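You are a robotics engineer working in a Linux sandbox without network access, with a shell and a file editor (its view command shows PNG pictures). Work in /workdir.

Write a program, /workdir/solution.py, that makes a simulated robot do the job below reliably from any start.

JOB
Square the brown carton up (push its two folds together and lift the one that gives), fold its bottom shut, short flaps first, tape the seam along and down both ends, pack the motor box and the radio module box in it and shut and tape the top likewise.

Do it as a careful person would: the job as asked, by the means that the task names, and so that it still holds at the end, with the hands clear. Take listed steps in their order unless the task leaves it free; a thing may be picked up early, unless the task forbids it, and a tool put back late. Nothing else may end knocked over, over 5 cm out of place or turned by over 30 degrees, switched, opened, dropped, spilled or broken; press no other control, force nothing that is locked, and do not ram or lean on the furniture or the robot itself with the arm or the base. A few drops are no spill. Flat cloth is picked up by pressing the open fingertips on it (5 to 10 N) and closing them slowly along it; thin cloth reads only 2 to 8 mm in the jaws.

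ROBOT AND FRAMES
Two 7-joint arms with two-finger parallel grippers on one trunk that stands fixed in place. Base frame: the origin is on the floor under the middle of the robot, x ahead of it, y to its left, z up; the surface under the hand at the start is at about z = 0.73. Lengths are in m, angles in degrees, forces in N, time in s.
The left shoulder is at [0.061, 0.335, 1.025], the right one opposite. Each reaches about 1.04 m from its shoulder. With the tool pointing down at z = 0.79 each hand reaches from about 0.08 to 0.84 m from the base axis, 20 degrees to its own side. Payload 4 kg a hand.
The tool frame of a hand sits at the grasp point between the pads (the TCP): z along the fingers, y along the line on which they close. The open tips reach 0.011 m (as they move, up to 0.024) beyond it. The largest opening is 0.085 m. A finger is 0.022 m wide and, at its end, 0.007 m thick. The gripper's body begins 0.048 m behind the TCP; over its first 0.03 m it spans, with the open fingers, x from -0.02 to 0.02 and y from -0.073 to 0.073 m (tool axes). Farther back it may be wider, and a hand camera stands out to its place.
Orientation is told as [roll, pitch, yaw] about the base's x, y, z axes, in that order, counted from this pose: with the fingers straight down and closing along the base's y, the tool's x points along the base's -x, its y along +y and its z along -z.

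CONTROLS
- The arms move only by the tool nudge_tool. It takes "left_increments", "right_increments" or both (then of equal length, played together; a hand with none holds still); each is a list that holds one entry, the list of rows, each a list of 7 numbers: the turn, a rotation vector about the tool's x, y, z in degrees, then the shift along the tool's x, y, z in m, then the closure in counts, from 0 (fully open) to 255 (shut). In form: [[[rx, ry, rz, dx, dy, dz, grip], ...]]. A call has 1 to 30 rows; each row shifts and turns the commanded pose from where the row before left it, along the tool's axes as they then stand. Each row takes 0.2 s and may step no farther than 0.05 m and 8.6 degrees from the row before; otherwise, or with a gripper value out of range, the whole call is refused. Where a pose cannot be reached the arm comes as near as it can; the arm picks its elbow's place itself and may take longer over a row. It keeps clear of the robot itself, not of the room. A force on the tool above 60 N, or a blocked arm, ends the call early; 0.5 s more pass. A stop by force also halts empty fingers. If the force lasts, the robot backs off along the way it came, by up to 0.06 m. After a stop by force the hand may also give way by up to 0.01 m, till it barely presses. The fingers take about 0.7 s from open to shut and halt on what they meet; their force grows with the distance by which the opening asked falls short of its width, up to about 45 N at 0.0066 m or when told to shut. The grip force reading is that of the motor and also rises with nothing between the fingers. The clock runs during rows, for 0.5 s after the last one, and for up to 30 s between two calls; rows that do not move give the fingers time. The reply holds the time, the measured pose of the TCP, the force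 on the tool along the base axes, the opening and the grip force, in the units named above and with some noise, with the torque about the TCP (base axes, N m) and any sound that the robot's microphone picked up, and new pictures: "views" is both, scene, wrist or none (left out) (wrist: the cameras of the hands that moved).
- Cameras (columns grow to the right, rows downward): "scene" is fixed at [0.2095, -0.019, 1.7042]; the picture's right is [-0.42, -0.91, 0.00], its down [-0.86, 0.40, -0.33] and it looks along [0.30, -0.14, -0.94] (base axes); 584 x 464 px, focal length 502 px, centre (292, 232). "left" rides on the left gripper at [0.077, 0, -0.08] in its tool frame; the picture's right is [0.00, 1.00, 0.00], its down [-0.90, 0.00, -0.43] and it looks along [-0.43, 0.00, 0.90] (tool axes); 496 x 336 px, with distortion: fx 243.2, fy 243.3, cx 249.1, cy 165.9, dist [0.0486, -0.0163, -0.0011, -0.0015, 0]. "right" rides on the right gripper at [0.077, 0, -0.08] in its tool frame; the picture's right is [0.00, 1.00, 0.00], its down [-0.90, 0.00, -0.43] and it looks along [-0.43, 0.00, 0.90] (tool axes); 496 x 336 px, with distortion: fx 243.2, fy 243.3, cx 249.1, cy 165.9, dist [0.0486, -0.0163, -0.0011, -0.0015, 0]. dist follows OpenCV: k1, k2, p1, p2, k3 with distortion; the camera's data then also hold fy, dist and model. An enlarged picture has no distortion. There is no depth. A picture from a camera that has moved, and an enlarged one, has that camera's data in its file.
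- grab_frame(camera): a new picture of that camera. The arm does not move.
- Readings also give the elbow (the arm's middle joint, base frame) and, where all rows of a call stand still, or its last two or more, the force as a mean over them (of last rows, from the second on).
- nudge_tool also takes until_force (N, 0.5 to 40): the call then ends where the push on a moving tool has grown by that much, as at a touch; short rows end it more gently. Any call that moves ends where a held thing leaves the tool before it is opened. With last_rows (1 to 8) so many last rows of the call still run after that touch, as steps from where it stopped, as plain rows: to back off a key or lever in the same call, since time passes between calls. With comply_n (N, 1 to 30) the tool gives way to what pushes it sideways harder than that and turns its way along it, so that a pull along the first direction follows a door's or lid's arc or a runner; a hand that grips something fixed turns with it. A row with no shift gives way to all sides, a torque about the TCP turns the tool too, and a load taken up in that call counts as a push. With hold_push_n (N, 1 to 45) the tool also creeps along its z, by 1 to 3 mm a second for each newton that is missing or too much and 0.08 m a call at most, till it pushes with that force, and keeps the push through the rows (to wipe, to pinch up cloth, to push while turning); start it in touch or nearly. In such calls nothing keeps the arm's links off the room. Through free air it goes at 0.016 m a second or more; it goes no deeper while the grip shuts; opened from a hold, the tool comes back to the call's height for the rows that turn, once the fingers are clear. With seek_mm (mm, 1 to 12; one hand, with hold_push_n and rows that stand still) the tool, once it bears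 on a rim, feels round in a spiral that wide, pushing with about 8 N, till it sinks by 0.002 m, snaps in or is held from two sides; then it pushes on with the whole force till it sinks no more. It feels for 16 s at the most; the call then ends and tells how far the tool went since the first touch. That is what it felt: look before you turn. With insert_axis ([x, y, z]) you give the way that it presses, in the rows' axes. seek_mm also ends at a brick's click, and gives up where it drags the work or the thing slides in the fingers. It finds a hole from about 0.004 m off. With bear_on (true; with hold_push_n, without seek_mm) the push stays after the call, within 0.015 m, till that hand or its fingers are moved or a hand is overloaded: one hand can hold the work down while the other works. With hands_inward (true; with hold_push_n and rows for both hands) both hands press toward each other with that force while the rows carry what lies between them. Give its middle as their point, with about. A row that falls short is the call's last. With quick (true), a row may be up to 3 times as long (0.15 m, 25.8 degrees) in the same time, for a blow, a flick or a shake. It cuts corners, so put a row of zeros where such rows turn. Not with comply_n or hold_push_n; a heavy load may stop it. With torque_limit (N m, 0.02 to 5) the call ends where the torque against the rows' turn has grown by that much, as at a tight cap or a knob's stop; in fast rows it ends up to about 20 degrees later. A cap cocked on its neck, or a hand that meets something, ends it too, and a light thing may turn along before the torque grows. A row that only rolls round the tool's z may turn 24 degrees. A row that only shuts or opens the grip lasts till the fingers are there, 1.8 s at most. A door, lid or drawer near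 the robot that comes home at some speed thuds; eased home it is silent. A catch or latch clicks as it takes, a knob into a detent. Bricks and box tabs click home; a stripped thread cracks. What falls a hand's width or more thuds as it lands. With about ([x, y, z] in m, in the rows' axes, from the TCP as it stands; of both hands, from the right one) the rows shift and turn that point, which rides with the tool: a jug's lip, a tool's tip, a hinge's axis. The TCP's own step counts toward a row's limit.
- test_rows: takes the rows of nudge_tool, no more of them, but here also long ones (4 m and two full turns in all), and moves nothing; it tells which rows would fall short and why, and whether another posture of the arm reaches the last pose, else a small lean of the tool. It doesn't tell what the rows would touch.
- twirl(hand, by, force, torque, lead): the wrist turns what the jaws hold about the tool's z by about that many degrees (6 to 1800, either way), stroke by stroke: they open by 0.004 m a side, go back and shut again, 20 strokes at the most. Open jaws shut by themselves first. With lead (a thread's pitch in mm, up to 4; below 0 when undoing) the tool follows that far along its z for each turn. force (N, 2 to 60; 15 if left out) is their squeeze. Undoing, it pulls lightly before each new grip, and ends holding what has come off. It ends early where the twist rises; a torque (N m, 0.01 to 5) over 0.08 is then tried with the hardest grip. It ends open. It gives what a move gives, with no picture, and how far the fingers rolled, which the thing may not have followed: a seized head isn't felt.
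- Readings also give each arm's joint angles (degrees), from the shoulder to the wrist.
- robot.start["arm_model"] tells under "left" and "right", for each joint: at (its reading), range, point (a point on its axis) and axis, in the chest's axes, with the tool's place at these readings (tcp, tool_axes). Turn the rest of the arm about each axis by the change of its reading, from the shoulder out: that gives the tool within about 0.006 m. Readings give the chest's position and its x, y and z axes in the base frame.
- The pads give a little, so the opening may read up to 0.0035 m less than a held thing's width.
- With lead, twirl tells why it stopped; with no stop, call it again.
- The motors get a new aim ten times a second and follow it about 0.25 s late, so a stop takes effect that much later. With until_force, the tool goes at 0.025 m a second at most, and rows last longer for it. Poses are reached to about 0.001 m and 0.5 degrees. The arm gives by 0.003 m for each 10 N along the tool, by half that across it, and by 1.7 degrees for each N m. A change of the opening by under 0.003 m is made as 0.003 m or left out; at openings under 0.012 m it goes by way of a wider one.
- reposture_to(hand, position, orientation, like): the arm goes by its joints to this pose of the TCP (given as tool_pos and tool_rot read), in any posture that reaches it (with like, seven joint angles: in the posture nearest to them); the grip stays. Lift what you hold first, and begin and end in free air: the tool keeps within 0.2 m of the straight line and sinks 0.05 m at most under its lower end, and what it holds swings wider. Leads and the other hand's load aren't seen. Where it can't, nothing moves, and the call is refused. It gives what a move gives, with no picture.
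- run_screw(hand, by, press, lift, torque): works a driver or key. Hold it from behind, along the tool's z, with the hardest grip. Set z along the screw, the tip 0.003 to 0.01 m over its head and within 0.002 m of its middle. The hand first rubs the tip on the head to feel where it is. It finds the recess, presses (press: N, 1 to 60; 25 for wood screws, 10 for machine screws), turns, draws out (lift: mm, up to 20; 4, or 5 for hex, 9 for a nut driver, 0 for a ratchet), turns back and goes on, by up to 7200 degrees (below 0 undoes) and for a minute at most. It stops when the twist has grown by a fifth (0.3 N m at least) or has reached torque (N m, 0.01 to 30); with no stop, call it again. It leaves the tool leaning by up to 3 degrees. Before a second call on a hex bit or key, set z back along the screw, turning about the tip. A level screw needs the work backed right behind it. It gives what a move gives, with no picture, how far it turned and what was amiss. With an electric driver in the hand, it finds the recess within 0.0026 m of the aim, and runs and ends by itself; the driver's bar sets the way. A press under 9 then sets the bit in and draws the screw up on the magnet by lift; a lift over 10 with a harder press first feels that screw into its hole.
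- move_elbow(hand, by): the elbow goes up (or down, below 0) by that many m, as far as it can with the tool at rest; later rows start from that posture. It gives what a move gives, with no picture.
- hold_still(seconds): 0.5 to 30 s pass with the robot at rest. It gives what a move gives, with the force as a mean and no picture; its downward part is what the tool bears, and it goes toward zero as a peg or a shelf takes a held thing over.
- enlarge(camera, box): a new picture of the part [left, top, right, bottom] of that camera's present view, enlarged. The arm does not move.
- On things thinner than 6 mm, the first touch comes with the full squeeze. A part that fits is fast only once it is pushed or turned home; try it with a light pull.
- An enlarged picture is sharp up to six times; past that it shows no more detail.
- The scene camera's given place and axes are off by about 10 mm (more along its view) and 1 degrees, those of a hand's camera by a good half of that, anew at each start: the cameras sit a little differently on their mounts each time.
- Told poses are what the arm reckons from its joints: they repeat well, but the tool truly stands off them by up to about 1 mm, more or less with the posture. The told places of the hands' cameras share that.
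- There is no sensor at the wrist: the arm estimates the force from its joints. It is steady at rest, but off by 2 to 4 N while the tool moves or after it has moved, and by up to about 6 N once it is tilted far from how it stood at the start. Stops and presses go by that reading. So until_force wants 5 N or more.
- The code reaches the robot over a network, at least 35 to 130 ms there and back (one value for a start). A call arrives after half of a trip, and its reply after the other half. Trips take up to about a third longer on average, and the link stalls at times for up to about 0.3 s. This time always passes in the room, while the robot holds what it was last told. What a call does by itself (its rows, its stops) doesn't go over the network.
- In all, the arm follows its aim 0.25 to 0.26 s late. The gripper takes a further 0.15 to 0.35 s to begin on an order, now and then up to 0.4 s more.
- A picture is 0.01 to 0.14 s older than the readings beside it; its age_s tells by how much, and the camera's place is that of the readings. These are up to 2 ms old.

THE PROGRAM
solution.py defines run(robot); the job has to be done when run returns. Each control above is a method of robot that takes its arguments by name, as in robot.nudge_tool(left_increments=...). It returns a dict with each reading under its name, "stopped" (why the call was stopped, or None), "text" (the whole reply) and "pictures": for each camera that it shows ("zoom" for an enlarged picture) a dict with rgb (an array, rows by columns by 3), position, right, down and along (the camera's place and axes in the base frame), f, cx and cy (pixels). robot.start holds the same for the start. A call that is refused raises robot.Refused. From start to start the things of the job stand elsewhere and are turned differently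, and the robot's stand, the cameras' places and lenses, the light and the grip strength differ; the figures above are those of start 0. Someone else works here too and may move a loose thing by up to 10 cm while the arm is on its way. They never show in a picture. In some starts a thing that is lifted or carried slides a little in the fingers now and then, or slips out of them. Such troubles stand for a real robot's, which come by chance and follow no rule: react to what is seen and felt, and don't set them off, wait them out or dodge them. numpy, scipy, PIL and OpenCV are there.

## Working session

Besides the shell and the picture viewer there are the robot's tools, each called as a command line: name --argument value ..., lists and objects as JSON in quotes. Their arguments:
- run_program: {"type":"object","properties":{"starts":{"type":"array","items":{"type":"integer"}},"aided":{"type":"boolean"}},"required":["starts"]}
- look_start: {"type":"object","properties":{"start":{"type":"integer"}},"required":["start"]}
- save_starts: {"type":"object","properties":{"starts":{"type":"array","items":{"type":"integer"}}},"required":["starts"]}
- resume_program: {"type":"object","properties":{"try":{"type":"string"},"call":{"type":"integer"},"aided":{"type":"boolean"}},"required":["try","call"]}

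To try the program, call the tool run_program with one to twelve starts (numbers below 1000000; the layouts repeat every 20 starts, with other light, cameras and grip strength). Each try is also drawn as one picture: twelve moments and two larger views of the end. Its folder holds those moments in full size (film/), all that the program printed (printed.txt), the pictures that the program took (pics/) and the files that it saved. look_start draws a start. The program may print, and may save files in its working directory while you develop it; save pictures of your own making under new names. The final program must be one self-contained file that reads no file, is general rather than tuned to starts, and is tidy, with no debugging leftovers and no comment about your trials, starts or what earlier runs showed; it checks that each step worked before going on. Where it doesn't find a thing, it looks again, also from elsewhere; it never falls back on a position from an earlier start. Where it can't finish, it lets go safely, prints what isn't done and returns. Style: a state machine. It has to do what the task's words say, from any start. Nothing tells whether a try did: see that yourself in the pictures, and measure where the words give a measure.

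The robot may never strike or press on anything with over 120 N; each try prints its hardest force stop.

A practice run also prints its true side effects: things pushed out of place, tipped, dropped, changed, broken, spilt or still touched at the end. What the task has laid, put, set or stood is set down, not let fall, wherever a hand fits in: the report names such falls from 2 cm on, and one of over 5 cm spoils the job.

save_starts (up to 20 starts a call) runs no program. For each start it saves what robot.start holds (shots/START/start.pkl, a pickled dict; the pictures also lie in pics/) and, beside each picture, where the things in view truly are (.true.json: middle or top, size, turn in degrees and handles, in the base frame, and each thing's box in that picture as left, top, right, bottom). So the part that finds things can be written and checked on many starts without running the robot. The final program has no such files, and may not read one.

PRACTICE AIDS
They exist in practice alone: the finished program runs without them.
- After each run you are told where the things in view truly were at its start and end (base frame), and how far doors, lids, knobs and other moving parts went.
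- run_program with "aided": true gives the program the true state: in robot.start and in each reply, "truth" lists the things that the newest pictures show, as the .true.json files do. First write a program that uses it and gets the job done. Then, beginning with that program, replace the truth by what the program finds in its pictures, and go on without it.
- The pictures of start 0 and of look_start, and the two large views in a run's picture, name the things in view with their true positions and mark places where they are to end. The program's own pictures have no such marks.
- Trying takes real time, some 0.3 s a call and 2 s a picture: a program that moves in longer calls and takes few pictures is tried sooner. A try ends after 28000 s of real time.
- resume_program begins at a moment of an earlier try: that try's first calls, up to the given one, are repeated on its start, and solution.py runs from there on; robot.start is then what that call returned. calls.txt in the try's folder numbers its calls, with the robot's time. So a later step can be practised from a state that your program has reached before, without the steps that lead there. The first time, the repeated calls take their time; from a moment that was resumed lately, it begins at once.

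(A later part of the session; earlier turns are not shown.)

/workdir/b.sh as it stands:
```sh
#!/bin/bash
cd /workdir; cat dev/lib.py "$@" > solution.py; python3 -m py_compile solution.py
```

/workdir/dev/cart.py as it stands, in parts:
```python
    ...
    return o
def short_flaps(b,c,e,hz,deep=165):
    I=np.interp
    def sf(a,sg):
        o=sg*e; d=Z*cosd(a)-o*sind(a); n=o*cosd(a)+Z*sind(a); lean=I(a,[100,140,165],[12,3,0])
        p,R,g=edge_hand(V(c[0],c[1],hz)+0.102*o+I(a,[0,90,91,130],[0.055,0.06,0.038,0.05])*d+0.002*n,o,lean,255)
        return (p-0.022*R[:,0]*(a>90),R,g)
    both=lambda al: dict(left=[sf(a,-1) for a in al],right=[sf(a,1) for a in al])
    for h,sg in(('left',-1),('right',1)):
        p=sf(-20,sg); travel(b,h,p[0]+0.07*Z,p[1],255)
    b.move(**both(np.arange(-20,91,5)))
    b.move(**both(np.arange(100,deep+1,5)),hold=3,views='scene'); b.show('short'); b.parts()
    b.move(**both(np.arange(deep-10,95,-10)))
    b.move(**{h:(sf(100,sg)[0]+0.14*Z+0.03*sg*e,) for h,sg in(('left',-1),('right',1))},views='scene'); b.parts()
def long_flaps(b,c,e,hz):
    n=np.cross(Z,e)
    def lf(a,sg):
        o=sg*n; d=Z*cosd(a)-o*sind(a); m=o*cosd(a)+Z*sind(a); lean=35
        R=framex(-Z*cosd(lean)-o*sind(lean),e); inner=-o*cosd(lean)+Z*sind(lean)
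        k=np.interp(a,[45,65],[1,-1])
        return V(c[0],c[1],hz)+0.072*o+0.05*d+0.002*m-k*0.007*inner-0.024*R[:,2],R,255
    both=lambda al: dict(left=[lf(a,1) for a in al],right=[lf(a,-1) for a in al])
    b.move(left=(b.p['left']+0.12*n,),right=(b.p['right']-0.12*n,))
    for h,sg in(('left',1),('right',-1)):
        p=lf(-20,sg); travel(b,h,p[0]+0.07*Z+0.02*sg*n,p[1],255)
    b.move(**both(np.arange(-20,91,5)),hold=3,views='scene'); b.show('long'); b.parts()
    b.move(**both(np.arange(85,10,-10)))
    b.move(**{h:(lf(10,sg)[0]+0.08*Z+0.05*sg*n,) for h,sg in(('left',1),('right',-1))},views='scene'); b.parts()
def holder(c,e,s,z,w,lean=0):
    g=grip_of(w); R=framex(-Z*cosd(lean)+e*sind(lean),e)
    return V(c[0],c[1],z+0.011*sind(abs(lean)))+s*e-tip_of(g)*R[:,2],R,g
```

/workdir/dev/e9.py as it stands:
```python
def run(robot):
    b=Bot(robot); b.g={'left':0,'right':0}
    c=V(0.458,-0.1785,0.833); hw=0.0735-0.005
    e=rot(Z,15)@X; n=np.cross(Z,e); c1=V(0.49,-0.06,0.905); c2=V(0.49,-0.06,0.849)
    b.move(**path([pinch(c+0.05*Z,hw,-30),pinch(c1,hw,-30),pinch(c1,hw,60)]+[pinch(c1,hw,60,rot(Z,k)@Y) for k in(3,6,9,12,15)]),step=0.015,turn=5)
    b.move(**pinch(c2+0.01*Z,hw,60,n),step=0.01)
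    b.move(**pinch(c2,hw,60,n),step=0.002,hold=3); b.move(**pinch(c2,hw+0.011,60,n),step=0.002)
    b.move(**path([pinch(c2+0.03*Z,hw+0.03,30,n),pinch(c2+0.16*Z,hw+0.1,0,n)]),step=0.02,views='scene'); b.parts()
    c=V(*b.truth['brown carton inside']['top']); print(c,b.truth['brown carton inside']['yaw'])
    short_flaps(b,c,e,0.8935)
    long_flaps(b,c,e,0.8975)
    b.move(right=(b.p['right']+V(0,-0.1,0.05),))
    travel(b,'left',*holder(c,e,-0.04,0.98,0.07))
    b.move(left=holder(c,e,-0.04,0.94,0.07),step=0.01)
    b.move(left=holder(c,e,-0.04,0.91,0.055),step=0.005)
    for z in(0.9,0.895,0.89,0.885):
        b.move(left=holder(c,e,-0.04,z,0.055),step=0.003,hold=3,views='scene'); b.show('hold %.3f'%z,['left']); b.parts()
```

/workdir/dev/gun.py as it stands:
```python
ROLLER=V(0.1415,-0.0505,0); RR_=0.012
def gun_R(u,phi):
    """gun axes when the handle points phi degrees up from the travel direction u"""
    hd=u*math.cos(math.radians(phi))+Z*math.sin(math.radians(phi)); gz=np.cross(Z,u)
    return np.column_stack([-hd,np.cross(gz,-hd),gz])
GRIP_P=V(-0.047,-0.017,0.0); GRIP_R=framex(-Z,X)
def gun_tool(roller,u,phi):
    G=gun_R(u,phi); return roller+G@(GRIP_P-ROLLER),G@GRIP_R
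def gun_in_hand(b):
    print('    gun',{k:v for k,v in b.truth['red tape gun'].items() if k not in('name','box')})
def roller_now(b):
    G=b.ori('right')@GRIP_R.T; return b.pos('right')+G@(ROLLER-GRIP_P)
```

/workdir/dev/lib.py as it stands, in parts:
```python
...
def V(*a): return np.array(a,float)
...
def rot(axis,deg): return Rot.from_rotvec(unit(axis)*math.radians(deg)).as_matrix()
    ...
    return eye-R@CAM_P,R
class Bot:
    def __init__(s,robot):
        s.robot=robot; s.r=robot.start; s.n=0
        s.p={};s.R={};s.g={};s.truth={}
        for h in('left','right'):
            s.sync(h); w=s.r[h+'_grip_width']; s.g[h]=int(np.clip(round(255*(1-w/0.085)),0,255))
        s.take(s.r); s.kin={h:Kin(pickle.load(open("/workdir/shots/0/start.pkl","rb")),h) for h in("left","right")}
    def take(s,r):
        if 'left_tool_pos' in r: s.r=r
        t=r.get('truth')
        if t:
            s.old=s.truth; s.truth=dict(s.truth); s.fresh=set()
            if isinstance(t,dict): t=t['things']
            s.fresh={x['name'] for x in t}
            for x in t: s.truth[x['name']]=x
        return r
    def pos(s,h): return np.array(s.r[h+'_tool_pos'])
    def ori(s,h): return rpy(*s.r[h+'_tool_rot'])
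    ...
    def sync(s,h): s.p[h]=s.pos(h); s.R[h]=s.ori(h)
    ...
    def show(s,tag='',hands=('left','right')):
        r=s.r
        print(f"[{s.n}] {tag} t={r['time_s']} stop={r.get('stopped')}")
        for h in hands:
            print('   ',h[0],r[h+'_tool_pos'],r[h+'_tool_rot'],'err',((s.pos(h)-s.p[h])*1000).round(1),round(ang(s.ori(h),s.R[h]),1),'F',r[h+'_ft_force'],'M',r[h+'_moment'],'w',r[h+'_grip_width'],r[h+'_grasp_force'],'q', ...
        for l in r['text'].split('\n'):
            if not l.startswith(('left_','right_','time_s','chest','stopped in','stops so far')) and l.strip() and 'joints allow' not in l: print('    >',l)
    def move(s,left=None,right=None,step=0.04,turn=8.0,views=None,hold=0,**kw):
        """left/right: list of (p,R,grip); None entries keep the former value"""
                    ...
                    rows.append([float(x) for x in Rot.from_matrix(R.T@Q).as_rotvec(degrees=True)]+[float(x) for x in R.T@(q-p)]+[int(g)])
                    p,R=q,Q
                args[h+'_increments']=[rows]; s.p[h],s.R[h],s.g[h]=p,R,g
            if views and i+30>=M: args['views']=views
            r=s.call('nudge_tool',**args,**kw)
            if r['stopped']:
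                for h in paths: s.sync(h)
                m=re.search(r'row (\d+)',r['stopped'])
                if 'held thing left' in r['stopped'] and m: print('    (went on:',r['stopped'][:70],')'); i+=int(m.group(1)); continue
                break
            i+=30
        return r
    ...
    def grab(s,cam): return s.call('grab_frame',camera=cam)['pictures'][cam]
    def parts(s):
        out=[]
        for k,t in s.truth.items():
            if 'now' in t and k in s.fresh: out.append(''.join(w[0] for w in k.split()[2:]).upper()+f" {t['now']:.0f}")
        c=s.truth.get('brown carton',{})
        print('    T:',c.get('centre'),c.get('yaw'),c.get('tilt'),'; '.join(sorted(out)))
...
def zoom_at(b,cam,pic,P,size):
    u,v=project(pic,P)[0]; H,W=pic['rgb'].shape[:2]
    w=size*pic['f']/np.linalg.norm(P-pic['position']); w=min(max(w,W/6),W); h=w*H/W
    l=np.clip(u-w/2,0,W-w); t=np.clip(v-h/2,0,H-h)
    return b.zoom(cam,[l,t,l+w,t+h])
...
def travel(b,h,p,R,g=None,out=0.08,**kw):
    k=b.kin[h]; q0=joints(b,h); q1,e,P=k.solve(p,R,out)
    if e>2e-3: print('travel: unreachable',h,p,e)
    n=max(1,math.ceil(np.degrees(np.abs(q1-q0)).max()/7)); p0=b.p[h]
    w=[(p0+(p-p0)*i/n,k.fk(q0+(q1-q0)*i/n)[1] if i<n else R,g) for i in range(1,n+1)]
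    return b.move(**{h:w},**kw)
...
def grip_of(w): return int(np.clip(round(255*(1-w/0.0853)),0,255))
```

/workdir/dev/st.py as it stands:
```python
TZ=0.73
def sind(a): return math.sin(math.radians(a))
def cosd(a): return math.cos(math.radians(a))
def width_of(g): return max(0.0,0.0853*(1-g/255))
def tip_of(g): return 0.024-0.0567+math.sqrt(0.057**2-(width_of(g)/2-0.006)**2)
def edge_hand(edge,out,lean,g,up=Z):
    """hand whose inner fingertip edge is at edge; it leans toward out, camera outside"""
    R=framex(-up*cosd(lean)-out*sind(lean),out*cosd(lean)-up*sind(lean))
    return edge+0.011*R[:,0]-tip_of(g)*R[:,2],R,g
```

```bash
cd /workdir; head -8 runs/021_start0/printed.txt | cut -c1-200; tail -28 runs/021_start0/calls.txt | tr '\n' ';'
```

```text
    T: [0.47, 0.009, 0.849] -165.0 90 BBF 0; BTF 0; BW 89; FBF 0; FTF 0; LBF 0; LTF 0; LW 91; RBF 0; RTF 0; RW 91
[ 0.489 -0.06   0.891] -165.0
travel: unreachable right [ 0.6227 -0.0242  1.0357] 0.13235554089846008
[10] short t=141.4 stop=None
    l [0.4151, -0.0824, 0.8698] [0.4, -0.4, 14.9] err [-0.4 -2.7  0.1] 0.6 F [2.5, 3.3, 1.0] M [-0.18, -0.33, 0.0] w 0.0 35.1 q [29, 47, -38, 79, 30, 64, 93]
    r [0.5624, -0.0073, 0.8666] [-8.0, 3.2, -176.2] err [-0.1 33.  -3.1] 13.9 F [-3.8, -0.9, 1.8] M [-0.05, 0.01, 0.16] w 0.0 31.9 q [12, 48, -32, 75, 22, 56, -42]
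    T: [0.473, 0.018, 0.849] -160.0 90 BBF 0; BTF 0; BW 95; FBF -2; FTF 1; LBF 172; LTF 0; LW 85; RBF 170; RTF 0; RW 85
    T: [0.474, 0.021, 0.849] -162.0 90 BBF -1; BTF 0; BW 93; FBF -1; FTF 1; LBF 102; LTF 0; LW 87; RBF 102; RTF 0; RW 87
32 102.4 s nudge_tool;33 109.1 s nudge_tool;34 111.0 s nudge_tool;35 112.6 s nudge_tool;36 114.9 s nudge_tool;37 116.7 s nudge_tool;38 119.7 s nudge_tool;39 126.4 s nudge_tool;40 131.8 s nudge_tool;41 137.4 s nudge_tool;42 141.4 s nudge_tool;43 143.3 s nudge_tool;44 144.8 s nudge_tool;45 146.1 s nudge_tool;46 152.7 s nudge_tool;47 154.6 s nudge_tool;48 156.6 s nudge_tool;49 162.7 s nudge_tool;50 164.9 s nudge_tool;51 166.2 s nudge_tool;52 167.4 s nudge_tool;53 169.8 s nudge_tool;54 171.3 s nudge_tool;55 173.3 s nudge_tool;56 175.4 s nudge_tool;57 177.0 s nudge_tool;58 178.6 s nudge_tool;59 180.3 s nudge_tool;
```

```bash
cd /workdir; python3 - <<'E'
s=open('dev/lib.py').read()
s=s.replace("""            i+=30
        return r""","""            if 'short by' in r['text']:
                print('    SHORT:',[l for l in r['text'].split('\\n') if 'short by' in l])
                for h in paths: s.sync(h)
                break
            i+=30
        return r""")
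open('dev/lib.py','w').write(s)
s=open('dev/cart.py').read()
s=s.replace("both=lambda al: dict(left=[sf(a,-1) for a in al],right=[sf(a,1) for a in al])","both=lambda al: dict(left=[sf(a,1) for a in al],right=[sf(a,-1) for a in al])")
s=s.replace("for h,sg in(('left',-1),('right',1))","for h,sg in(('left',1),('right',-1))").replace("p=sf(-20,sg); travel(b,h,p[0]+0.07*Z,p[1],255)","p=sf(-20,sg); travel(b,h,p[0]+0.045*Z,p[1],255)").replace("+0.14*Z+0.03*sg*e","+0.11*Z+0.02*sg*e").replace("deep=165","deep=155")
open('dev/cart.py','w').write(s)
s=open('dev/e9.py').read()
i=s.index("    c=V(0.458"); j=s.index("    short_flaps")
s=s[:i]+"    e=rot(Z,15)@X; n=np.cross(Z,e); c=V(0.489,-0.06,0.891)\n"+s[j:]
open('dev/e10.py','w').write(s)
E
./b.sh dev/st.py dev/gun.py dev/cart.py dev/e10.py
```

```text
(no output)
```

resume_program --try "021_start0" --call 38 --aided true

```text
start 0: the program ran to its end; ended at 174 s after 21 calls; force stops 2, the hardest at 79 N; side effects: carton right bottom is still touched; carton front bottom is still touched; picture: runs/022_start0/film.png
truly, at the start (base frame, m): brown carton middle [0.425, -0.204, 0.732], turned -88.0 degrees; motor box middle [0.496, 0.079, 0.75], turned 68.0 degrees; brown carton inside top [0.383, -0.205, 0.803], turned -88.0 degrees; radio module box middle [0.693, 0.027, 0.746], turned 99.0 degrees; brown carton back wall middle [0.429, -0.344, 0.741], turned to 178.0 degrees (shut 90.0, open 0.0); brown carton back top flap middle [0.513, -0.342, 0.741], turned to 0.0 degrees (shut 90.0, open 0.0); brown carton front top flap middle [0.509, -0.202, 0.732], turned to 0.0 degrees (shut 90.0, open 0.0); brown carton back bottom flap middle [0.345, -0.346, 0.741], turned to 0.0 degrees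 (shut 90.0, open 0.0); brown carton left wall middle [0.424, -0.174, 0.738], turned to 2.0 degrees (shut 90.0, open 0.0); brown carton left top flap middle [0.504, -0.172, 0.738], turned to 0.0 degrees (shut 90.0, open 0.0); folded orange t-shirt middle [0.49, 0.268, 0.761], turned -89.0 degrees; brown carton front bottom flap middle [0.341, -0.206, 0.732], turned to 0.0 degrees (shut 90.0, open 0.0); brown carton left bottom flap middle [0.345, -0.176, 0.738], turned to 0.0 degrees (shut 90.0, open 0.0); carton leaflet middle [0.827, -0.284, 0.863], turned -94.0 degrees; red tape gun middle [0.511, -0.629, 0.759], turned 0.0 degrees
truly, at the end (base frame, m): brown carton middle [0.483, -0.003, 0.878], turned -170.0 degrees; motor box middle [0.69, 0.218, 0.75], turned 90.0 degrees; brown carton inside top [0.478, -0.076, 0.918], turned -170.0 degrees; radio module box middle [0.693, 0.027, 0.746], turned 99.0 degrees; brown carton right bottom flap middle [0.417, -0.088, 0.883], turned to 104.8 degrees (shut 90.0, open 0.0); brown carton front bottom flap middle [0.45, -0.005, 0.954], turned to -3.1 degrees (shut 90.0, open 0.0); brown carton back bottom flap middle [0.467, -0.149, 0.954], turned to 1.0 degrees (shut 90.0, open 0.0); brown carton right wall middle [0.4, -0.091, 0.837], turned to 87.1 degrees (shut 90.0, open 0.0); brown carton back wall middle [0.501, -0.146, 0.878], turned to 92.9 degrees (shut 90.0, open 0.0); brown carton left bottom flap middle [0.535, -0.065, 0.976], turned to 38.4 degrees (shut 90.0, open 0.0); brown carton left wall middle [0.584, -0.059, 0.918], turned to 87.1 degrees (shut 90.0, open 0.0); brown carton front top flap middle [0.516, 0.002, 0.801], turned to -1.6 degrees (shut 90.0, open 0.0); brown carton back top flap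 middle [0.533, -0.138, 0.801], turned to 6.2 degrees (shut 90.0, open 0.0); brown carton left top flap middle [0.615, -0.055, 0.845], turned to 0.7 degrees (shut 90.0, open 0.0); folded orange t-shirt middle [0.489, 0.27, 0.761], turned -90.0 degrees; folded orange t-shirt middle [0.493, 0.274, 0.74], turned -92.0 degrees
truly, parts that move: brown carton back wall turns from 90 (shut) to 0 (open) degrees: 178 at the start, 88.2 to 178 on the way, 92.9 at the end; brown carton back top flap turns from 90 (shut) to 0 (open) degrees: 0 at the start, -1 to 7.1 on the way, 6.2 at the end; brown carton front top flap turns from 90 (shut) to 0 (open) degrees: 0 at the start, -2.9 to 1.4 on the way, -1.6 at the end; brown carton back bottom flap turns from 90 (shut) to 0 (open) degrees: 0 at the start, 0 to 4.2 on the way, 1 at the end; brown carton left wall turns from 90 (shut) to 0 (open) degrees: 2 at the start, 2 to 91.9 on the way, 87.1 at the end; brown carton left top flap turns from 90 (shut) to 0 (open) degrees: 0 at the start, 0 to 0.7 on the way, 0.7 at the end; brown carton front bottom flap turns from 90 (shut) to 0 (open) degrees: 0 at the start, -3.1 to 3.8 on the way, -3.1 at the end; brown carton left bottom flap turns from 90 (shut) to 0 (open) degrees: 0 at the start, 0 to 38.6 on the way, 38.4 at the end
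5557, -0.0421, 0.8729] [-0.1, -1.3, -165.0] err [ 0.5  0.2 -0.3] 0.1 F [-0.4, 1.0, -0.7] M [-0.33, 0.05, -0.08] w 0.0 33.0 q [39, 51, 6, 58, -6, 71, -47]
    r [0.4241, -0.077, 0.8786] [0.0, -2.0, 14.9] err [1.3 0.7 5.4] 0.8 F [-1.0, -0.5, 12.4] M [0.25, -0.5, -0.06] w 0.0 35.2 q [-7, 59, -84, 101, 63, 78, 104]
    T: [0.532, 0.028, 0.851] -164.0 90 BBF 0; BTF -1; BW 92; FBF 0; FTF 1; LBF 38; LTF 0; LW 88; RBF 2; RTF 0; RW 88
    T: [0.535, 0.028, 0.849] -164.0 90 BBF 0; BTF -1; BW 92; FBF 0; FTF 1; LBF 38; LTF 0; LW 88; RBF 2; RTF 0; RW 88
[11] long t=156.6 stop=stopped in row 16 (left hand): the force on the tool passed its limit at 64 N (the readings are from after the stop); the commanded pose is now the measured one
    l [0.4735, 0.0219, 0.9626] [34.7, 0.2, -164.3] err [0. 0. 0.] 0.0 F [-0.2, 4.5, 2.4] M [-0.18, 0.17, -0.19] w 0.0 32.6 q [13, 21, -9, 108, -43, 35, -4]
    r [0.5182, -0.1499, 0.9623] [-33.2, 0.3, -166.1] err [0. 0. 0.] 0.0 F [0.5, -1.4, 0.8] M [-0.04, -0.1, -0.17] w 0.0 34.3 q [-29, 44, -56, 86, 3, 62, -4]
    T: [0.542, 0.022, 0.849] -165.0 90 BBF 4; BTF 1; BW 91; FBF 3; FTF -1; LBF 39; LTF 0; LW 89; RBF 2; RTF 0; RW 89
    T: [0.539, 0.008, 0.849] -171.0 90 BBF 2; BTF 4; BW 91; FBF 1; FTF -2; LBF 38; LTF 1; LW 89; RBF 2; RTF -1; RW 89
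[18] hold 0.900 t=168.8 stop=None
    l [0.4507, -0.0746, 0.924] [0.4, 0.7, -165.1] err [ 0.3 -4.2  3.9] 0.8 F [0.4, 0.3, 5.1] M [0.22, -0.14, 0.01] w 0.0548 1.0 q [46, 39, 1, 72, 0, 67, -60]
    T: [0.486, -0.003, 0.877] -169.0 89 BBF 1; BTF 6; BW 93; FBF -2; FTF -2; LBF 38; LTF 1; LW 87; RBF 93; RW 87
[19] hold 0.895 t=170.5 stop=None
    l [0.4505, -0.0749, 0.9196] [0.4, 0.7, -165.1] err [ 0.1 -4.5  4.5] 0.8 F [0.3, 0.2, 4.5] M [0.29, 0.11, 0.11] w 0.0548 1.6 q [47, 39, 1, 72, 0, 67, -60]
    T: [0.485, -0.003, 0.877] -169.0 89 BBF 1; BTF 6; BW 93; FBF -2; FTF -2; LBF 38; LTF 1; LW 87; RBF 96; RW 87
[20] hold 0.890 t=172.1 stop=None
    l [0.4507, -0.0745, 0.9141] [0.3, 0.7, -165.1] err [ 0.3 -4.1  4. ] 0.8 F [0.9, 0.4, 4.6] M [0.1, 0.1, 0.06] w 0.0548 1.6 q [47, 39, 1, 73, 0, 66, -60]
    T: [0.484, -0.003, 0.877] -170.0 89 BBF 1; BTF 6; BW 93; FBF -3; FTF -2; LBF 38; LTF 1; LW 87; RBF 101; RW 87
[21] hold 0.885 t=173.8 stop=None
    l [0.4503, -0.0748, 0.9094] [0.3, 0.7, -165.1] err [-0.1 -4.4  4.3] 0.8 F [0.6, 1.1, 4.1] M [0.02, 0.07, -0.13] w 0.0548 1.3 q [47, 40, 1, 73, 0, 65, -60]
    T: [0.483, -0.003, 0.878] -170.0 89 BBF 1; BTF 6; BW 93; FBF -3; FTF -2; LBF 38; LTF 1; LW 87; RBF 105; RW 87
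```

```bash
cd /workdir; head -5 runs/022_start0/printed.txt | cut -c1-200; ls runs/022_start0/film; tail -22 runs/022_start0/calls.txt | tr '\n' ';'
```

```text
travel: unreachable left [ 0.6227 -0.0242  1.0107] 0.10040600515464107
    SHORT: ['left hand out of reach, approached as far as the arm can: row 23 (row 23: joint 4 at its end (1 is at the shoulder); short by 0.003 m and 5.0 degrees)']
    SHORT: ['left hand out of reach, approached as far as the arm can: row 1 (row 1: joint 4 at its end (1 is at the shoulder); short by 0.022 m and 5.0 degrees)']
[5] short t=139.4 stop=None
    l [0.5557, -0.0421, 0.8729] [-0.1, -1.3, -165.0] err [ 0.5  0.2 -0.3] 0.1 F [-0.4, 1.0, -0.7] M [-0.33, 0.05, -0.08] w 0.0 33.0 q [39, 51, 6, 58, -6, 71, -47]
00_100s.png
01_109s.png
02_120s.png
03_132s.png
04_139s.png
05_142s.png
06_157s.png
07_159s.png
08_169s.png
09_170s.png
10_174s.png
11_174s.png
38 119.7 s nudge_tool;39 125.4 s nudge_tool;40 132.1 s nudge_tool;41 133.9 s nudge_tool;42 134.8 s nudge_tool;43 139.4 s nudge_tool;44 141.0 s nudge_tool;45 142.4 s nudge_tool;46 144.0 s nudge_tool;47 146.2 s nudge_tool;48 152.9 s nudge_tool;49 156.6 s nudge_tool;50 157.7 s nudge_tool;51 159.1 s nudge_tool;52 160.4 s nudge_tool;53 162.6 s nudge_tool;54 164.9 s nudge_tool;55 166.8 s nudge_tool;56 168.8 s nudge_tool;57 170.5 s nudge_tool;58 172.1 s nudge_tool;59 173.8 s nudge_tool;
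```

View /workdir/runs/022_start0/film.png

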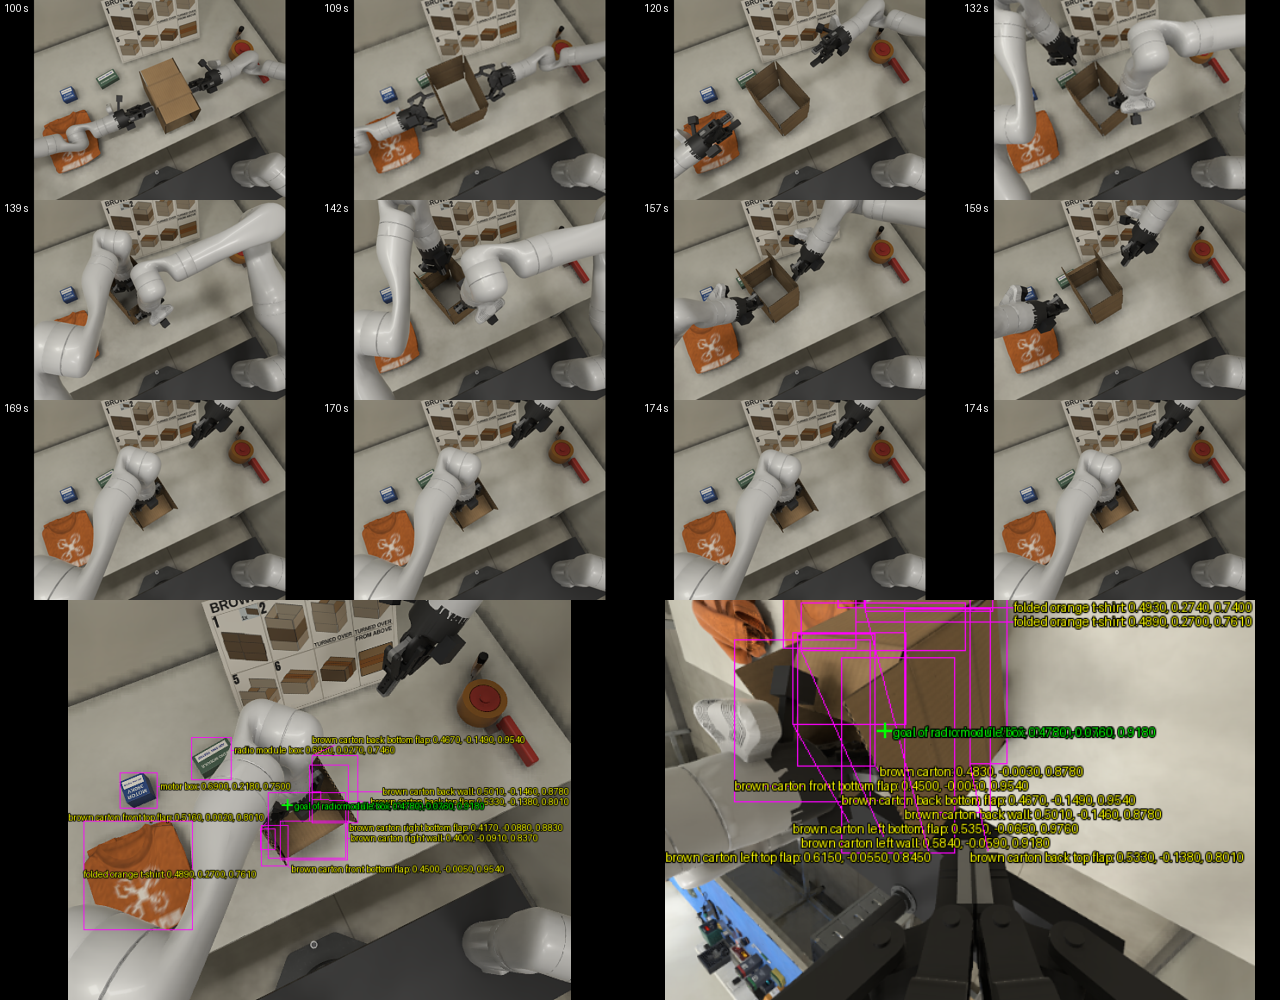

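```bash
cd /workdir; python3 - <<'E'
s=open('dev/lib.py').read()
s=s.replace("""                for h in paths: s.sync(h)
                break
            i+=30""","""                for h in paths: s.sync(h)
                s.show('short'); raise Abort()
            i+=30""")
s=s.replace("""i+=int(m.group(1)); continue
""","""i+=int(m.group(1)); continue
                if 'until_force' not in kw: s.show('stop'); raise Abort()
""")
s=s.replace("class Bot:","class Abort(Exception): pass\nclass Bot:")
open('dev/lib.py','w').write(s)
s=open('dev/cart.py').read()
s=s.replace("""        return (p-0.022*R[:,0]*(a>90),R,g)""","""        p=p-0.022*R[:,0]*(a>90)+0.024*R[:,2]; R=rot(o,-I(a,[0,70,130],[24,8,4]))@R
        return (p-0.024*R[:,2],R,g)""")
open('dev/cart.py','w').write(s)
E
cat > dev/tail.py <<'E'
_run=run
def run(robot):
    try: _run(robot)
    except Abort: print('ABORTED')
E
cat > b.sh <<'E'
#!/bin/bash
cd /workdir; cat dev/lib.py "$@" dev/tail.py > solution.py; python3 -m py_compile solution.py
E
./b.sh dev/st.py dev/gun.py dev/cart.py dev/e10.py
```

```text
(no output)
```

resume_program --try "021_start0" --call 38 --aided true

```text
start 0: the program ran to its end; ended at 163 s after 12 calls; force stops 1, the hardest at 68 N; side effects: carton back bottom is still touched; carton front bottom is still touched; picture: runs/023_start0/film.png
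truly, at the start (base frame, m): brown carton middle [0.425, -0.204, 0.732], turned -88.0 degrees; motor box middle [0.496, 0.079, 0.75], turned 68.0 degrees; brown carton inside top [0.383, -0.205, 0.803], turned -88.0 degrees; radio module box middle [0.693, 0.027, 0.746], turned 99.0 degrees; brown carton back wall middle [0.429, -0.344, 0.741], turned to 178.0 degrees (shut 90.0, open 0.0); brown carton back top flap middle [0.513, -0.342, 0.741], turned to 0.0 degrees (shut 90.0, open 0.0); brown carton front top flap middle [0.509, -0.202, 0.732], turned to 0.0 degrees (shut 90.0, open 0.0); brown carton back bottom flap middle [0.345, -0.346, 0.741], turned to 0.0 degrees (shut 90.0, open 0.0); brown carton left wall middle [0.424, -0.174, 0.738], turned to 2.0 degrees (shut 90.0, open 0.0); brown carton left top flap middle [0.504, -0.172, 0.738], turned to 0.0 degrees (shut 90.0, open 0.0); folded orange t-shirt middle [0.49, 0.268, 0.761], turned -89.0 degrees; brown carton front bottom flap middle [0.341, -0.206, 0.732], turned to 0.0 degrees (shut 90.0, open 0.0); brown carton left bottom flap middle [0.345, -0.176, 0.738], turned to 0.0 degrees (shut 90.0, open 0.0); carton leaflet middle [0.827, -0.284, 0.863], turned -94.0 degrees; red tape gun middle [0.511, -0.629, 0.759], turned 0.0 degrees
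truly, at the end (base frame, m): brown carton middle [0.476, 0.005, 0.849], turned -164.0 degrees; motor box middle [0.69, 0.218, 0.75], turned 90.0 degrees; brown carton inside top [0.496, -0.064, 0.891], turned -164.0 degrees; radio module box middle [0.693, 0.027, 0.746], turned 99.0 degrees; brown carton front bottom flap middle [0.48, -0.01, 0.93], turned to 24.6 degrees (shut 90.0, open 0.0); brown carton back bottom flap middle [0.511, -0.12, 0.93], turned to 24.3 degrees (shut 90.0, open 0.0); brown carton back wall middle [0.515, -0.134, 0.849], turned to 90.1 degrees (shut 90.0, open 0.0); brown carton right bottom flap middle [0.432, -0.082, 0.898], turned to 82.8 degrees (shut 90.0, open 0.0); brown carton left bottom flap middle [0.56, -0.047, 0.898], turned to 82.7 degrees (shut 90.0, open 0.0); brown carton right wall middle [0.398, -0.092, 0.849], turned to 89.9 degrees (shut 90.0, open 0.0); brown carton left wall middle [0.594, -0.037, 0.849], turned to 89.9 degrees (shut 90.0, open 0.0); brown carton front top flap middle [0.476, 0.006, 0.765], turned to -1.3 degrees (shut 90.0, open 0.0); brown carton back top flap middle [0.514, -0.131, 0.765], turned to 3.9 degrees (shut 90.0, open 0.0); brown carton right top flap middle [0.397, -0.092, 0.769], turned to 0.1 degrees (shut 90.0, open 0.0); brown carton left top flap middle [0.594, -0.037, 0.769], turned to 0.0 degrees (shut 90.0, open 0.0); folded orange t-shirt middle [0.489, 0.27, 0.761], turned -90.0 degrees
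truly, parts that move: brown carton back wall turns from 90 (shut) to 0 (open) degrees: 178 at the start, 89 to 178 on the way, 90.1 at the end; brown carton back top flap turns from 90 (shut) to 0 (open) degrees: 0 at the start, 0 to 3.9 on the way, 3.9 at the end; brown carton front top flap turns from 90 (shut) to 0 (open) degrees: 0 at the start, -1.3 to 0.9 on the way, -1.3 at the end; brown carton back bottom flap turns from 90 (shut) to 0 (open) degrees: 0 at the start, -0.1 to 24.3 on the way, 24.3 at the end; brown carton left wall turns from 90 (shut) to 0 (open) degrees: 2 at the start, 2 to 91 on the way, 89.9 at the end; brown carton left top flap turns from 90 (shut) to 0 (open) degrees: 0 at the start, 0 to 0 on the way, 0 at the end; brown carton front bottom flap turns from 90 (shut) to 0 (open) degrees: 0 at the start, 0 to 24.6 on the way, 24.6 at the end; brown carton left bottom flap turns from 90 (shut) to 0 (open) degrees: 0 at the start, 0 to 151.2 on the way, 82.7 at the end
[5] short t=143.7 stop=None
    l [0.5534, -0.0419, 0.8737] [4.3, -1.5, -165.2] err [-1.4 -1.3  0.5] 0.4 F [-3.2, -1.2, 0.6] M [-0.03, -0.24, 0.11] w 0.0 35.6 q [36, 48, 3, 64, -7, 65, -46]
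    r [0.4239, -0.0791, 0.8739] [4.1, -1.5, 15.1] err [0.7 0.3 0.7] 0.4 F [2.2, 0.0, 1.9] M [0.13, -0.22, 0.16] w 0.0 34.9 q [-10, 56, -79, 103, 58, 69, 110]
    T: [0.47, 0.01, 0.849] -164.0 90 BBF 0; BTF 1; BW 89; FBF 0; FTF 1; LBF 151; LTF 0; LW 91; RBF 155; RTF 0; RW 91
    T: [0.47, 0.011, 0.849] -164.0 90 BBF -0; BTF 1; BW 90; FBF 0; FTF 1; LBF 81; LTF 0; LW 90; RBF 83; RTF 0; RW 90
[12] stop t=162.4 stop=stopped in row 20 (right hand): the force on the tool passed its limit at 68 N (the readings are from after the stop); the commanded pose is now the measured one
    l [0.4769, 0.0018, 0.9595] [33.9, 0.1, -164.2] err [0. 0. 0.] 0.0 F [-2.0, 6.4, 2.6] M [-0.19, 0.06, -0.27] w 0.0 28.8 q [15, 22, -10, 106, -39, 34, -10]
    r [0.5126, -0.131, 0.9603] [-32.5, 0.2, -165.8] err [0. 0. 0.] 0.0 F [-1.9, -4.9, 4.4] M [0.23, -0.36, -0.16] w 0.0 32.4 q [-24, 41, -49, 87, -2, 61, 0]
ABORTED
```

```bash
cd /workdir; sed -i 's/deep=155/deep=165/' dev/cart.py; ./b.sh dev/st.py dev/gun.py dev/cart.py dev/e10.py
```

```text
(no output)
```

resume_program --try "021_start0" --call 38 --aided true

```text
start 0: the program ran to its end; ended at 184 s after 22 calls; force stops 0; side effects: carton back bottom is still touched; carton front bottom is still touched; picture: runs/024_start0/film.png
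truly, at the start (base frame, m): brown carton middle [0.425, -0.204, 0.732], turned -88.0 degrees; motor box middle [0.496, 0.079, 0.75], turned 68.0 degrees; brown carton inside top [0.383, -0.205, 0.803], turned -88.0 degrees; radio module box middle [0.693, 0.027, 0.746], turned 99.0 degrees; brown carton back wall middle [0.429, -0.344, 0.741], turned to 178.0 degrees (shut 90.0, open 0.0); brown carton back top flap middle [0.513, -0.342, 0.741], turned to 0.0 degrees (shut 90.0, open 0.0); brown carton front top flap middle [0.509, -0.202, 0.732], turned to 0.0 degrees (shut 90.0, open 0.0); brown carton back bottom flap middle [0.345, -0.346, 0.741], turned to 0.0 degrees (shut 90.0, open 0.0); brown carton left wall middle [0.424, -0.174, 0.738], turned to 2.0 degrees (shut 90.0, open 0.0); brown carton left top flap middle [0.504, -0.172, 0.738], turned to 0.0 degrees (shut 90.0, open 0.0); folded orange t-shirt middle [0.49, 0.268, 0.761], turned -89.0 degrees; brown carton front bottom flap middle [0.341, -0.206, 0.732], turned to 0.0 degrees (shut 90.0, open 0.0); brown carton left bottom flap middle [0.345, -0.176, 0.738], turned to 0.0 degrees (shut 90.0, open 0.0); carton leaflet middle [0.827, -0.284, 0.863], turned -94.0 degrees; red tape gun middle [0.511, -0.629, 0.759], turned 0.0 degrees
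truly, at the end (base frame, m): brown carton middle [0.473, 0.007, 0.849], turned -165.0 degrees; motor box middle [0.69, 0.218, 0.75], turned 90.0 degrees; brown carton inside top [0.492, -0.062, 0.891], turned -165.0 degrees; radio module box middle [0.693, 0.027, 0.746], turned 99.0 degrees; brown carton right bottom flap middle [0.427, -0.08, 0.893], turned to 90.0 degrees (shut 90.0, open 0.0); brown carton back bottom flap middle [0.5, -0.097, 0.897], turned to 90.3 degrees (shut 90.0, open 0.0); brown carton front bottom flap middle [0.482, -0.027, 0.897], turned to 90.3 degrees (shut 90.0, open 0.0); brown carton right wall middle [0.393, -0.089, 0.849], turned to 89.3 degrees (shut 90.0, open 0.0); brown carton back wall middle [0.509, -0.132, 0.849], turned to 90.7 degrees (shut 90.0, open 0.0); brown carton left bottom flap middle [0.555, -0.044, 0.893], turned to 90.0 degrees (shut 90.0, open 0.0); brown carton left wall middle [0.589, -0.035, 0.849], turned to 89.3 degrees (shut 90.0, open 0.0); brown carton right top flap middle [0.393, -0.089, 0.769], turned to 0.1 degrees (shut 90.0, open 0.0); brown carton back top flap middle [0.509, -0.13, 0.765], turned to 2.0 degrees (shut 90.0, open 0.0); brown carton front top flap middle [0.473, 0.008, 0.765], turned to -0.5 degrees (shut 90.0, open 0.0); brown carton left top flap middle [0.589, -0.035, 0.769], turned to 0.0 degrees (shut 90.0, open 0.0); folded orange t-shirt middle [0.489, 0.27, 0.761], turned -90.0 degrees
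truly, parts that move: brown carton back wall turns from 90 (shut) to 0 (open) degrees: 178 at the start, 89.3 to 178 on the way, 90.7 at the end; brown carton back top flap turns from 90 (shut) to 0 (open) degrees: 0 at the start, 0 to 2 on the way, 2 at the end; brown carton front top flap turns from 90 (shut) to 0 (open) degrees: 0 at the start, -0.5 to 0.8 on the way, -0.5 at the end; brown carton back bottom flap turns from 90 (shut) to 0 (open) degrees: 0 at the start, -0.2 to 90.3 on the way, 90.3 at the end; brown carton left wall turns from 90 (shut) to 0 (open) degrees: 2 at the start, 2 to 90.7 on the way, 89.3 at the end; brown carton left top flap turns from 90 (shut) to 0 (open) degrees: 0 at the start, 0 to 0 on the way, 0 at the end; brown carton front bottom flap turns from 90 (shut) to 0 (open) degrees: 0 at the start, 0 to 90.3 on the way, 90.3 at the end; brown carton left bottom flap turns from 90 (shut) to 0 (open) degrees: 0 at the start, 0 to 161 on the way, 90 at the end
[5] short t=144.0 stop=None
    l [0.5606, -0.0404, 0.8699] [4.3, -0.4, -165.3] err [-1.5 -1.7  0.3] 0.6 F [-2.9, -0.7, -0.4] M [-0.09, -0.11, -0.01] w 0.0 34.8 q [36, 48, 3, 64, -6, 64, -46]
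    r [0.4164, -0.0813, 0.8701] [3.9, 0.1, 15.1] err [0.5 0.  0.5] 0.2 F [2.6, -0.4, 0.6] M [0.17, -0.05, 0.08] w 0.0 34.9 q [-10, 56, -79, 103, 57, 70, 110]
    T: [0.471, 0.01, 0.849] -164.0 90 BBF 0; BTF 0; BW 90; FBF 0; FTF 1; LBF 161; LTF 0; LW 90; RBF 166; RTF 0; RW 90
    T: [0.471, 0.01, 0.849] -165.0 90 BBF -0; BTF 1; BW 91; FBF 0; FTF 1; LBF 86; LTF 0; LW 89; RBF 89; RTF 0; RW 89
[12] long t=165.4 stop=None
    l [0.4817, -0.0322, 0.9258] [35.2, 0.0, -165.0] err [ 0.5 -1.2  2.6] 0.2 F [0.7, 4.2, 4.9] M [-0.17, 0.22, -0.22] w 0.0 32.9 q [16, 28, -13, 106, -43, 27, -6]
    r [0.4982, -0.0895, 0.9262] [-35.0, 0.4, -164.8] err [ 1.4 -0.5  3. ] 0.4 F [1.3, -2.4, 5.3] M [0.0, -0.23, 0.12] w 0.0 35.7 q [-20, 44, -49, 91, -2, 52, -1]
    T: [0.472, 0.009, 0.849] -165.0 90 BBF 84; BTF 1; BW 90; FBF 84; FTF 1; LBF 89; LTF 0; LW 90; RBF 89; RTF 0; RW 90
    T: [0.472, 0.009, 0.849] -165.0 90 BBF 42; BTF 1; BW 91; FBF 42; FTF 1; LBF 87; LTF 0; LW 89; RBF 89; RTF 0; RW 89
[19] hold 0.900 t=179.4 stop=None
    l [0.4514, -0.0728, 0.9268] [0.6, -0.1, -165.1] err [ 1.  -2.4  6.7] 0.6 F [0.0, -0.3, 10.0] M [0.01, 0.06, 0.19] w 0.0561 1.7 q [45, 39, 0, 72, 0, 68, -60]
    T: [0.472, 0.009, 0.849] -165.0 90 BBF 77; BTF 1; BW 91; FBF 79; FTF 1; LBF 89; LTF 0; LW 89; RBF 89; RTF 0; RW 89
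[20] hold 0.895 t=181.1 stop=None
    l [0.4516, -0.0732, 0.9227] [0.6, -0.1, -165.1] err [ 1.2 -2.8  7.6] 0.6 F [0.2, -0.2, 11.0] M [0.07, 0.14, 0.2] w 0.0561 2.4 q [45, 39, 0, 72, 0, 67, -60]
    T: [0.472, 0.009, 0.849] -165.0 90 BBF 82; BTF 1; BW 91; FBF 84; FTF 1; LBF 89; LTF 0; LW 89; RBF 89; RTF 0; RW 89
[21] hold 0.890 t=182.7 stop=None
    l [0.4517, -0.0735, 0.9178] [0.6, -0.1, -165.1] err [ 1.3 -3.1  7.7] 0.6 F [0.0, 0.0, 10.5] M [0.06, -0.01, 0.05] w 0.0564 2.6 q [45, 39, 0, 72, 0, 66, -60]
    T: [0.472, 0.009, 0.849] -165.0 90 BBF 88; BTF 1; BW 91; FBF 90; FTF 1; LBF 90; LTF 0; LW 89; RBF 90; RTF 0; RW 89
[22] hold 0.885 t=184.4 stop=None
    l [0.4516, -0.0734, 0.9165] [0.7, -0.1, -165.1] err [ 1.2 -3.  11.4] 0.7 F [-1.1, 1.5, 16.2] M [0.06, 0.03, 0.06] w 0.0561 4.7 q [45, 39, 0, 72, 0, 66, -60]
    T: [0.473, 0.007, 0.849] -165.0 90 BBF 90; BTF 2; BW 91; FBF 90; FTF -0; LBF 90; LTF 0; LW 89; RBF 90; RTF 0; RW 89
```

```bash
cd /workdir; cat > dev/e11.py <<'E'
def run(robot):
    b=Bot(robot); b.g={'left':grip_of(0.055),'right':255}
    e=rot(Z,15)@X; n=np.cross(Z,e); c=V(0.491,-0.062,0.899); u=-e
    b.move(left=[holder(c,e,-0.04,0.91,0.055),holder(c,e,-0.04,0.94,0.075),holder(c,e,-0.04,0.97,0.075)],step=0.01)
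    def hd(s,z,w):
        p,R,g=holder(c,e,s,z,w); return p,R@rot(Z,180),g
    travel(b,'left',*hd(-0.06,0.97,0.075)); b.move(left=[hd(-0.06,0.94,0.075),hd(-0.06,0.91,0.06),hd(-0.06,0.88,0.06)],step=0.004,hold=2,views='scene'); b.show('hold',['left']); b.parts()
    g0=V(0.511,-0.629,0.759); G=np.eye(3); p=g0+G@GRIP_P; R=G@GRIP_R
    travel(b,'right',p+0.15*Z,R,grip_of(0.06))
    b.move(right=[(p,),(None,None,255)],step=0.02,hold=4); b.show('grip',['right'])
    b.move(right=(p+0.2*Z,),step=0.02)
    ro=c+0.15*e+0.03*Z
    p1,R1=gun_tool(ro,u,105)
    b.move(right=[(V(0.52,-0.4,1.1),gun_tool(ro,u,50)[1]),(p1+0.03*Z-0.08*n,R1),(p1,R1)],step=0.025,turn=6,views='scene'); b.show('ready',['right']); gun_in_hand(b)
    b.move(right=gun_tool(c+0.13*e-0.06*Z,u,105),step=0.01,views='scene'); b.show('near'); 
    def look(tag):
        b.show(tag); b.parts(); print('    roller',(roller_now(b)-c)@np.column_stack([e,n,Z])); zoom_at(b,'scene',b.grab('scene'),c+0.03*e,0.4)
    b.move(right=gun_tool(c+0.106*e-0.06*Z,u,105),step=0.003,hold=3); look('press')
    b.move(right=gun_tool(c+0.106*e-0.005*Z,u,105),step=0.004,hold=3); look('up')
    b.move(right=[gun_tool(c+0.104*e+0.004*(e*cosd(a)+Z*sind(a)),u,105) for a in(0,30,60,90)]+[gun_tool(c+0.05*e+0.002*Z,u,100)],step=0.004,hold=3); look('top')
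    print(b.truth['red tape gun'], b.fresh)
E
./b.sh dev/st.py dev/gun.py dev/cart.py dev/e11.py
```

```text
(no output)
```

resume_program --try "024_start0" --call 60 --aided true

```text
start 0: the program ran to its end; ended at 211 s after 7 calls; force stops 0; side effects: carton back bottom is still touched; carton front bottom is still touched; tape gun is still touched; picture: runs/025_start0/film.png
truly, at the start (base frame, m): brown carton middle [0.425, -0.204, 0.732], turned -88.0 degrees; motor box middle [0.496, 0.079, 0.75], turned 68.0 degrees; brown carton inside top [0.383, -0.205, 0.803], turned -88.0 degrees; radio module box middle [0.693, 0.027, 0.746], turned 99.0 degrees; brown carton back wall middle [0.429, -0.344, 0.741], turned to 178.0 degrees (shut 90.0, open 0.0); brown carton back top flap middle [0.513, -0.342, 0.741], turned to 0.0 degrees (shut 90.0, open 0.0); brown carton front top flap middle [0.509, -0.202, 0.732], turned to 0.0 degrees (shut 90.0, open 0.0); brown carton back bottom flap middle [0.345, -0.346, 0.741], turned to 0.0 degrees (shut 90.0, open 0.0); brown carton left wall middle [0.424, -0.174, 0.738], turned to 2.0 degrees (shut 90.0, open 0.0); brown carton left top flap middle [0.504, -0.172, 0.738], turned to 0.0 degrees (shut 90.0, open 0.0); folded orange t-shirt middle [0.49, 0.268, 0.761], turned -89.0 degrees; brown carton front bottom flap middle [0.341, -0.206, 0.732], turned to 0.0 degrees (shut 90.0, open 0.0); brown carton left bottom flap middle [0.345, -0.176, 0.738], turned to 0.0 degrees (shut 90.0, open 0.0); carton leaflet middle [0.827, -0.284, 0.863], turned -94.0 degrees; red tape gun middle [0.511, -0.629, 0.759], turned 0.0 degrees
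truly, at the end (base frame, m): brown carton middle [0.475, 0.002, 0.849], turned -165.0 degrees; motor box middle [0.69, 0.218, 0.75], turned 90.0 degrees; radio module box middle [0.693, 0.027, 0.746], turned 99.0 degrees; brown carton right bottom flap middle [0.429, -0.085, 0.888], turned to 97.5 degrees (shut 90.0, open 0.0); brown carton back bottom flap middle [0.501, -0.103, 0.896], turned to 90.8 degrees (shut 90.0, open 0.0); brown carton front bottom flap middle [0.484, -0.032, 0.896], turned to 90.7 degrees (shut 90.0, open 0.0); red tape gun middle [0.536, -0.531, 1.007], turned -6.0 degrees; brown carton right wall middle [0.394, -0.094, 0.848], turned to 89.2 degrees (shut 90.0, open 0.0); brown carton left bottom flap middle [0.557, -0.05, 0.889], turned to 95.6 degrees (shut 90.0, open 0.0); brown carton right top flap middle [0.394, -0.094, 0.769], turned to 0.1 degrees (shut 90.0, open 0.0); brown carton left wall middle [0.591, -0.041, 0.849], turned to 89.2 degrees (shut 90.0, open 0.0); brown carton front top flap middle [0.474, 0.005, 0.765], turned to -4.8 degrees (shut 90.0, open 0.0); folded orange t-shirt middle [0.489, 0.27, 0.761], turned -90.0 degrees; carton leaflet middle [0.827, -0.284, 0.863], turned -94.0 degrees
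truly, parts that move: brown carton back wall turns from 90 (shut) to 0 (open) degrees: 178 at the start, 89.3 to 178 on the way, 90.8 at the end; brown carton back top flap turns from 90 (shut) to 0 (open) degrees: 0 at the start, 0 to 7.6 on the way, 7.6 at the end; brown carton front top flap turns from 90 (shut) to 0 (open) degrees: 0 at the start, -4.8 to 1.4 on the way, -4.8 at the end; brown carton back bottom flap turns from 90 (shut) to 0 (open) degrees: 0 at the start, -0.2 to 90.8 on the way, 90.8 at the end; brown carton left wall turns from 90 (shut) to 0 (open) degrees: 2 at the start, 2 to 90.7 on the way, 89.2 at the end; brown carton left top flap turns from 90 (shut) to 0 (open) degrees: 0 at the start, 0 to 0 on the way, 0 at the end; brown carton front bottom flap turns from 90 (shut) to 0 (open) degrees: 0 at the start, 0 to 90.7 on the way, 90.7 at the end; brown carton left bottom flap turns from 90 (shut) to 0 (open) degrees: 0 at the start, 0 to 161 on the way, 95.6 at the end
[3] hold t=198.0 stop=None
    l [0.4337, -0.0816, 0.9141] [-1.6, -0.6, 15.1] err [ 0.7 -4.1 15.1] 1.7 F [-0.8, 1.9, 40.5] M [-0.49, 0.24, -0.03] w 0.0627 17.1 q [26, 44, -40, 75, 29, 68, 96]
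    T: [0.474, 0.003, 0.849] -165.0 90 BBF 91; BTF 7; BW 91; FBF 91; FTF -4; LBF 94; LTF 0; LW 89; RBF 96; RTF 0; RW 89
[5] grip t=206.6 stop=None
    r [0.4627, -0.6477, 0.7605] [-0.1, -0.2, -179.9] err [-1.3 -1.7  1.5] 0.2 F [-2.3, 0.5, 2.6] M [0.11, 0.13, 0.13] w 0.0221 44.6 q [-55, 51, -29, 91, 32, 45, 12]
    SHORT: ['right hand out of reach, approached as far as the arm can: row 7 (row 7: joint 6 at its end (1 is at the shoulder); short by 0.003 m and 1.0 degrees)']
[7] short t=211.3 stop=None
    l [0.4339, -0.0821, 0.9139] [-1.9, -0.6, 15.1] err [ 0.9 -4.6 14.9] 2.0 F [-0.6, 1.1, 39.5] M [-0.57, 0.28, -0.01] w 0.0627 16.2 q [26, 44, -40, 75, 29, 68, 96]
    r [0.4871, -0.542, 1.0194] [-31.8, -23.2, 174.5] err [0. 0. 0.] 0.0 F [-1.0, 0.2, -4.5] M [0.12, -0.19, -0.42] w 0.0221 44.8 q [-46, 54, -31, 42, 0, 117, 8]
    > right hand out of reach, approached as far as the arm can: row 7 (row 7: joint 6 at its end (1 is at the shoulder); short by 0.003 m and 1.0 degrees)
ABORTED
```

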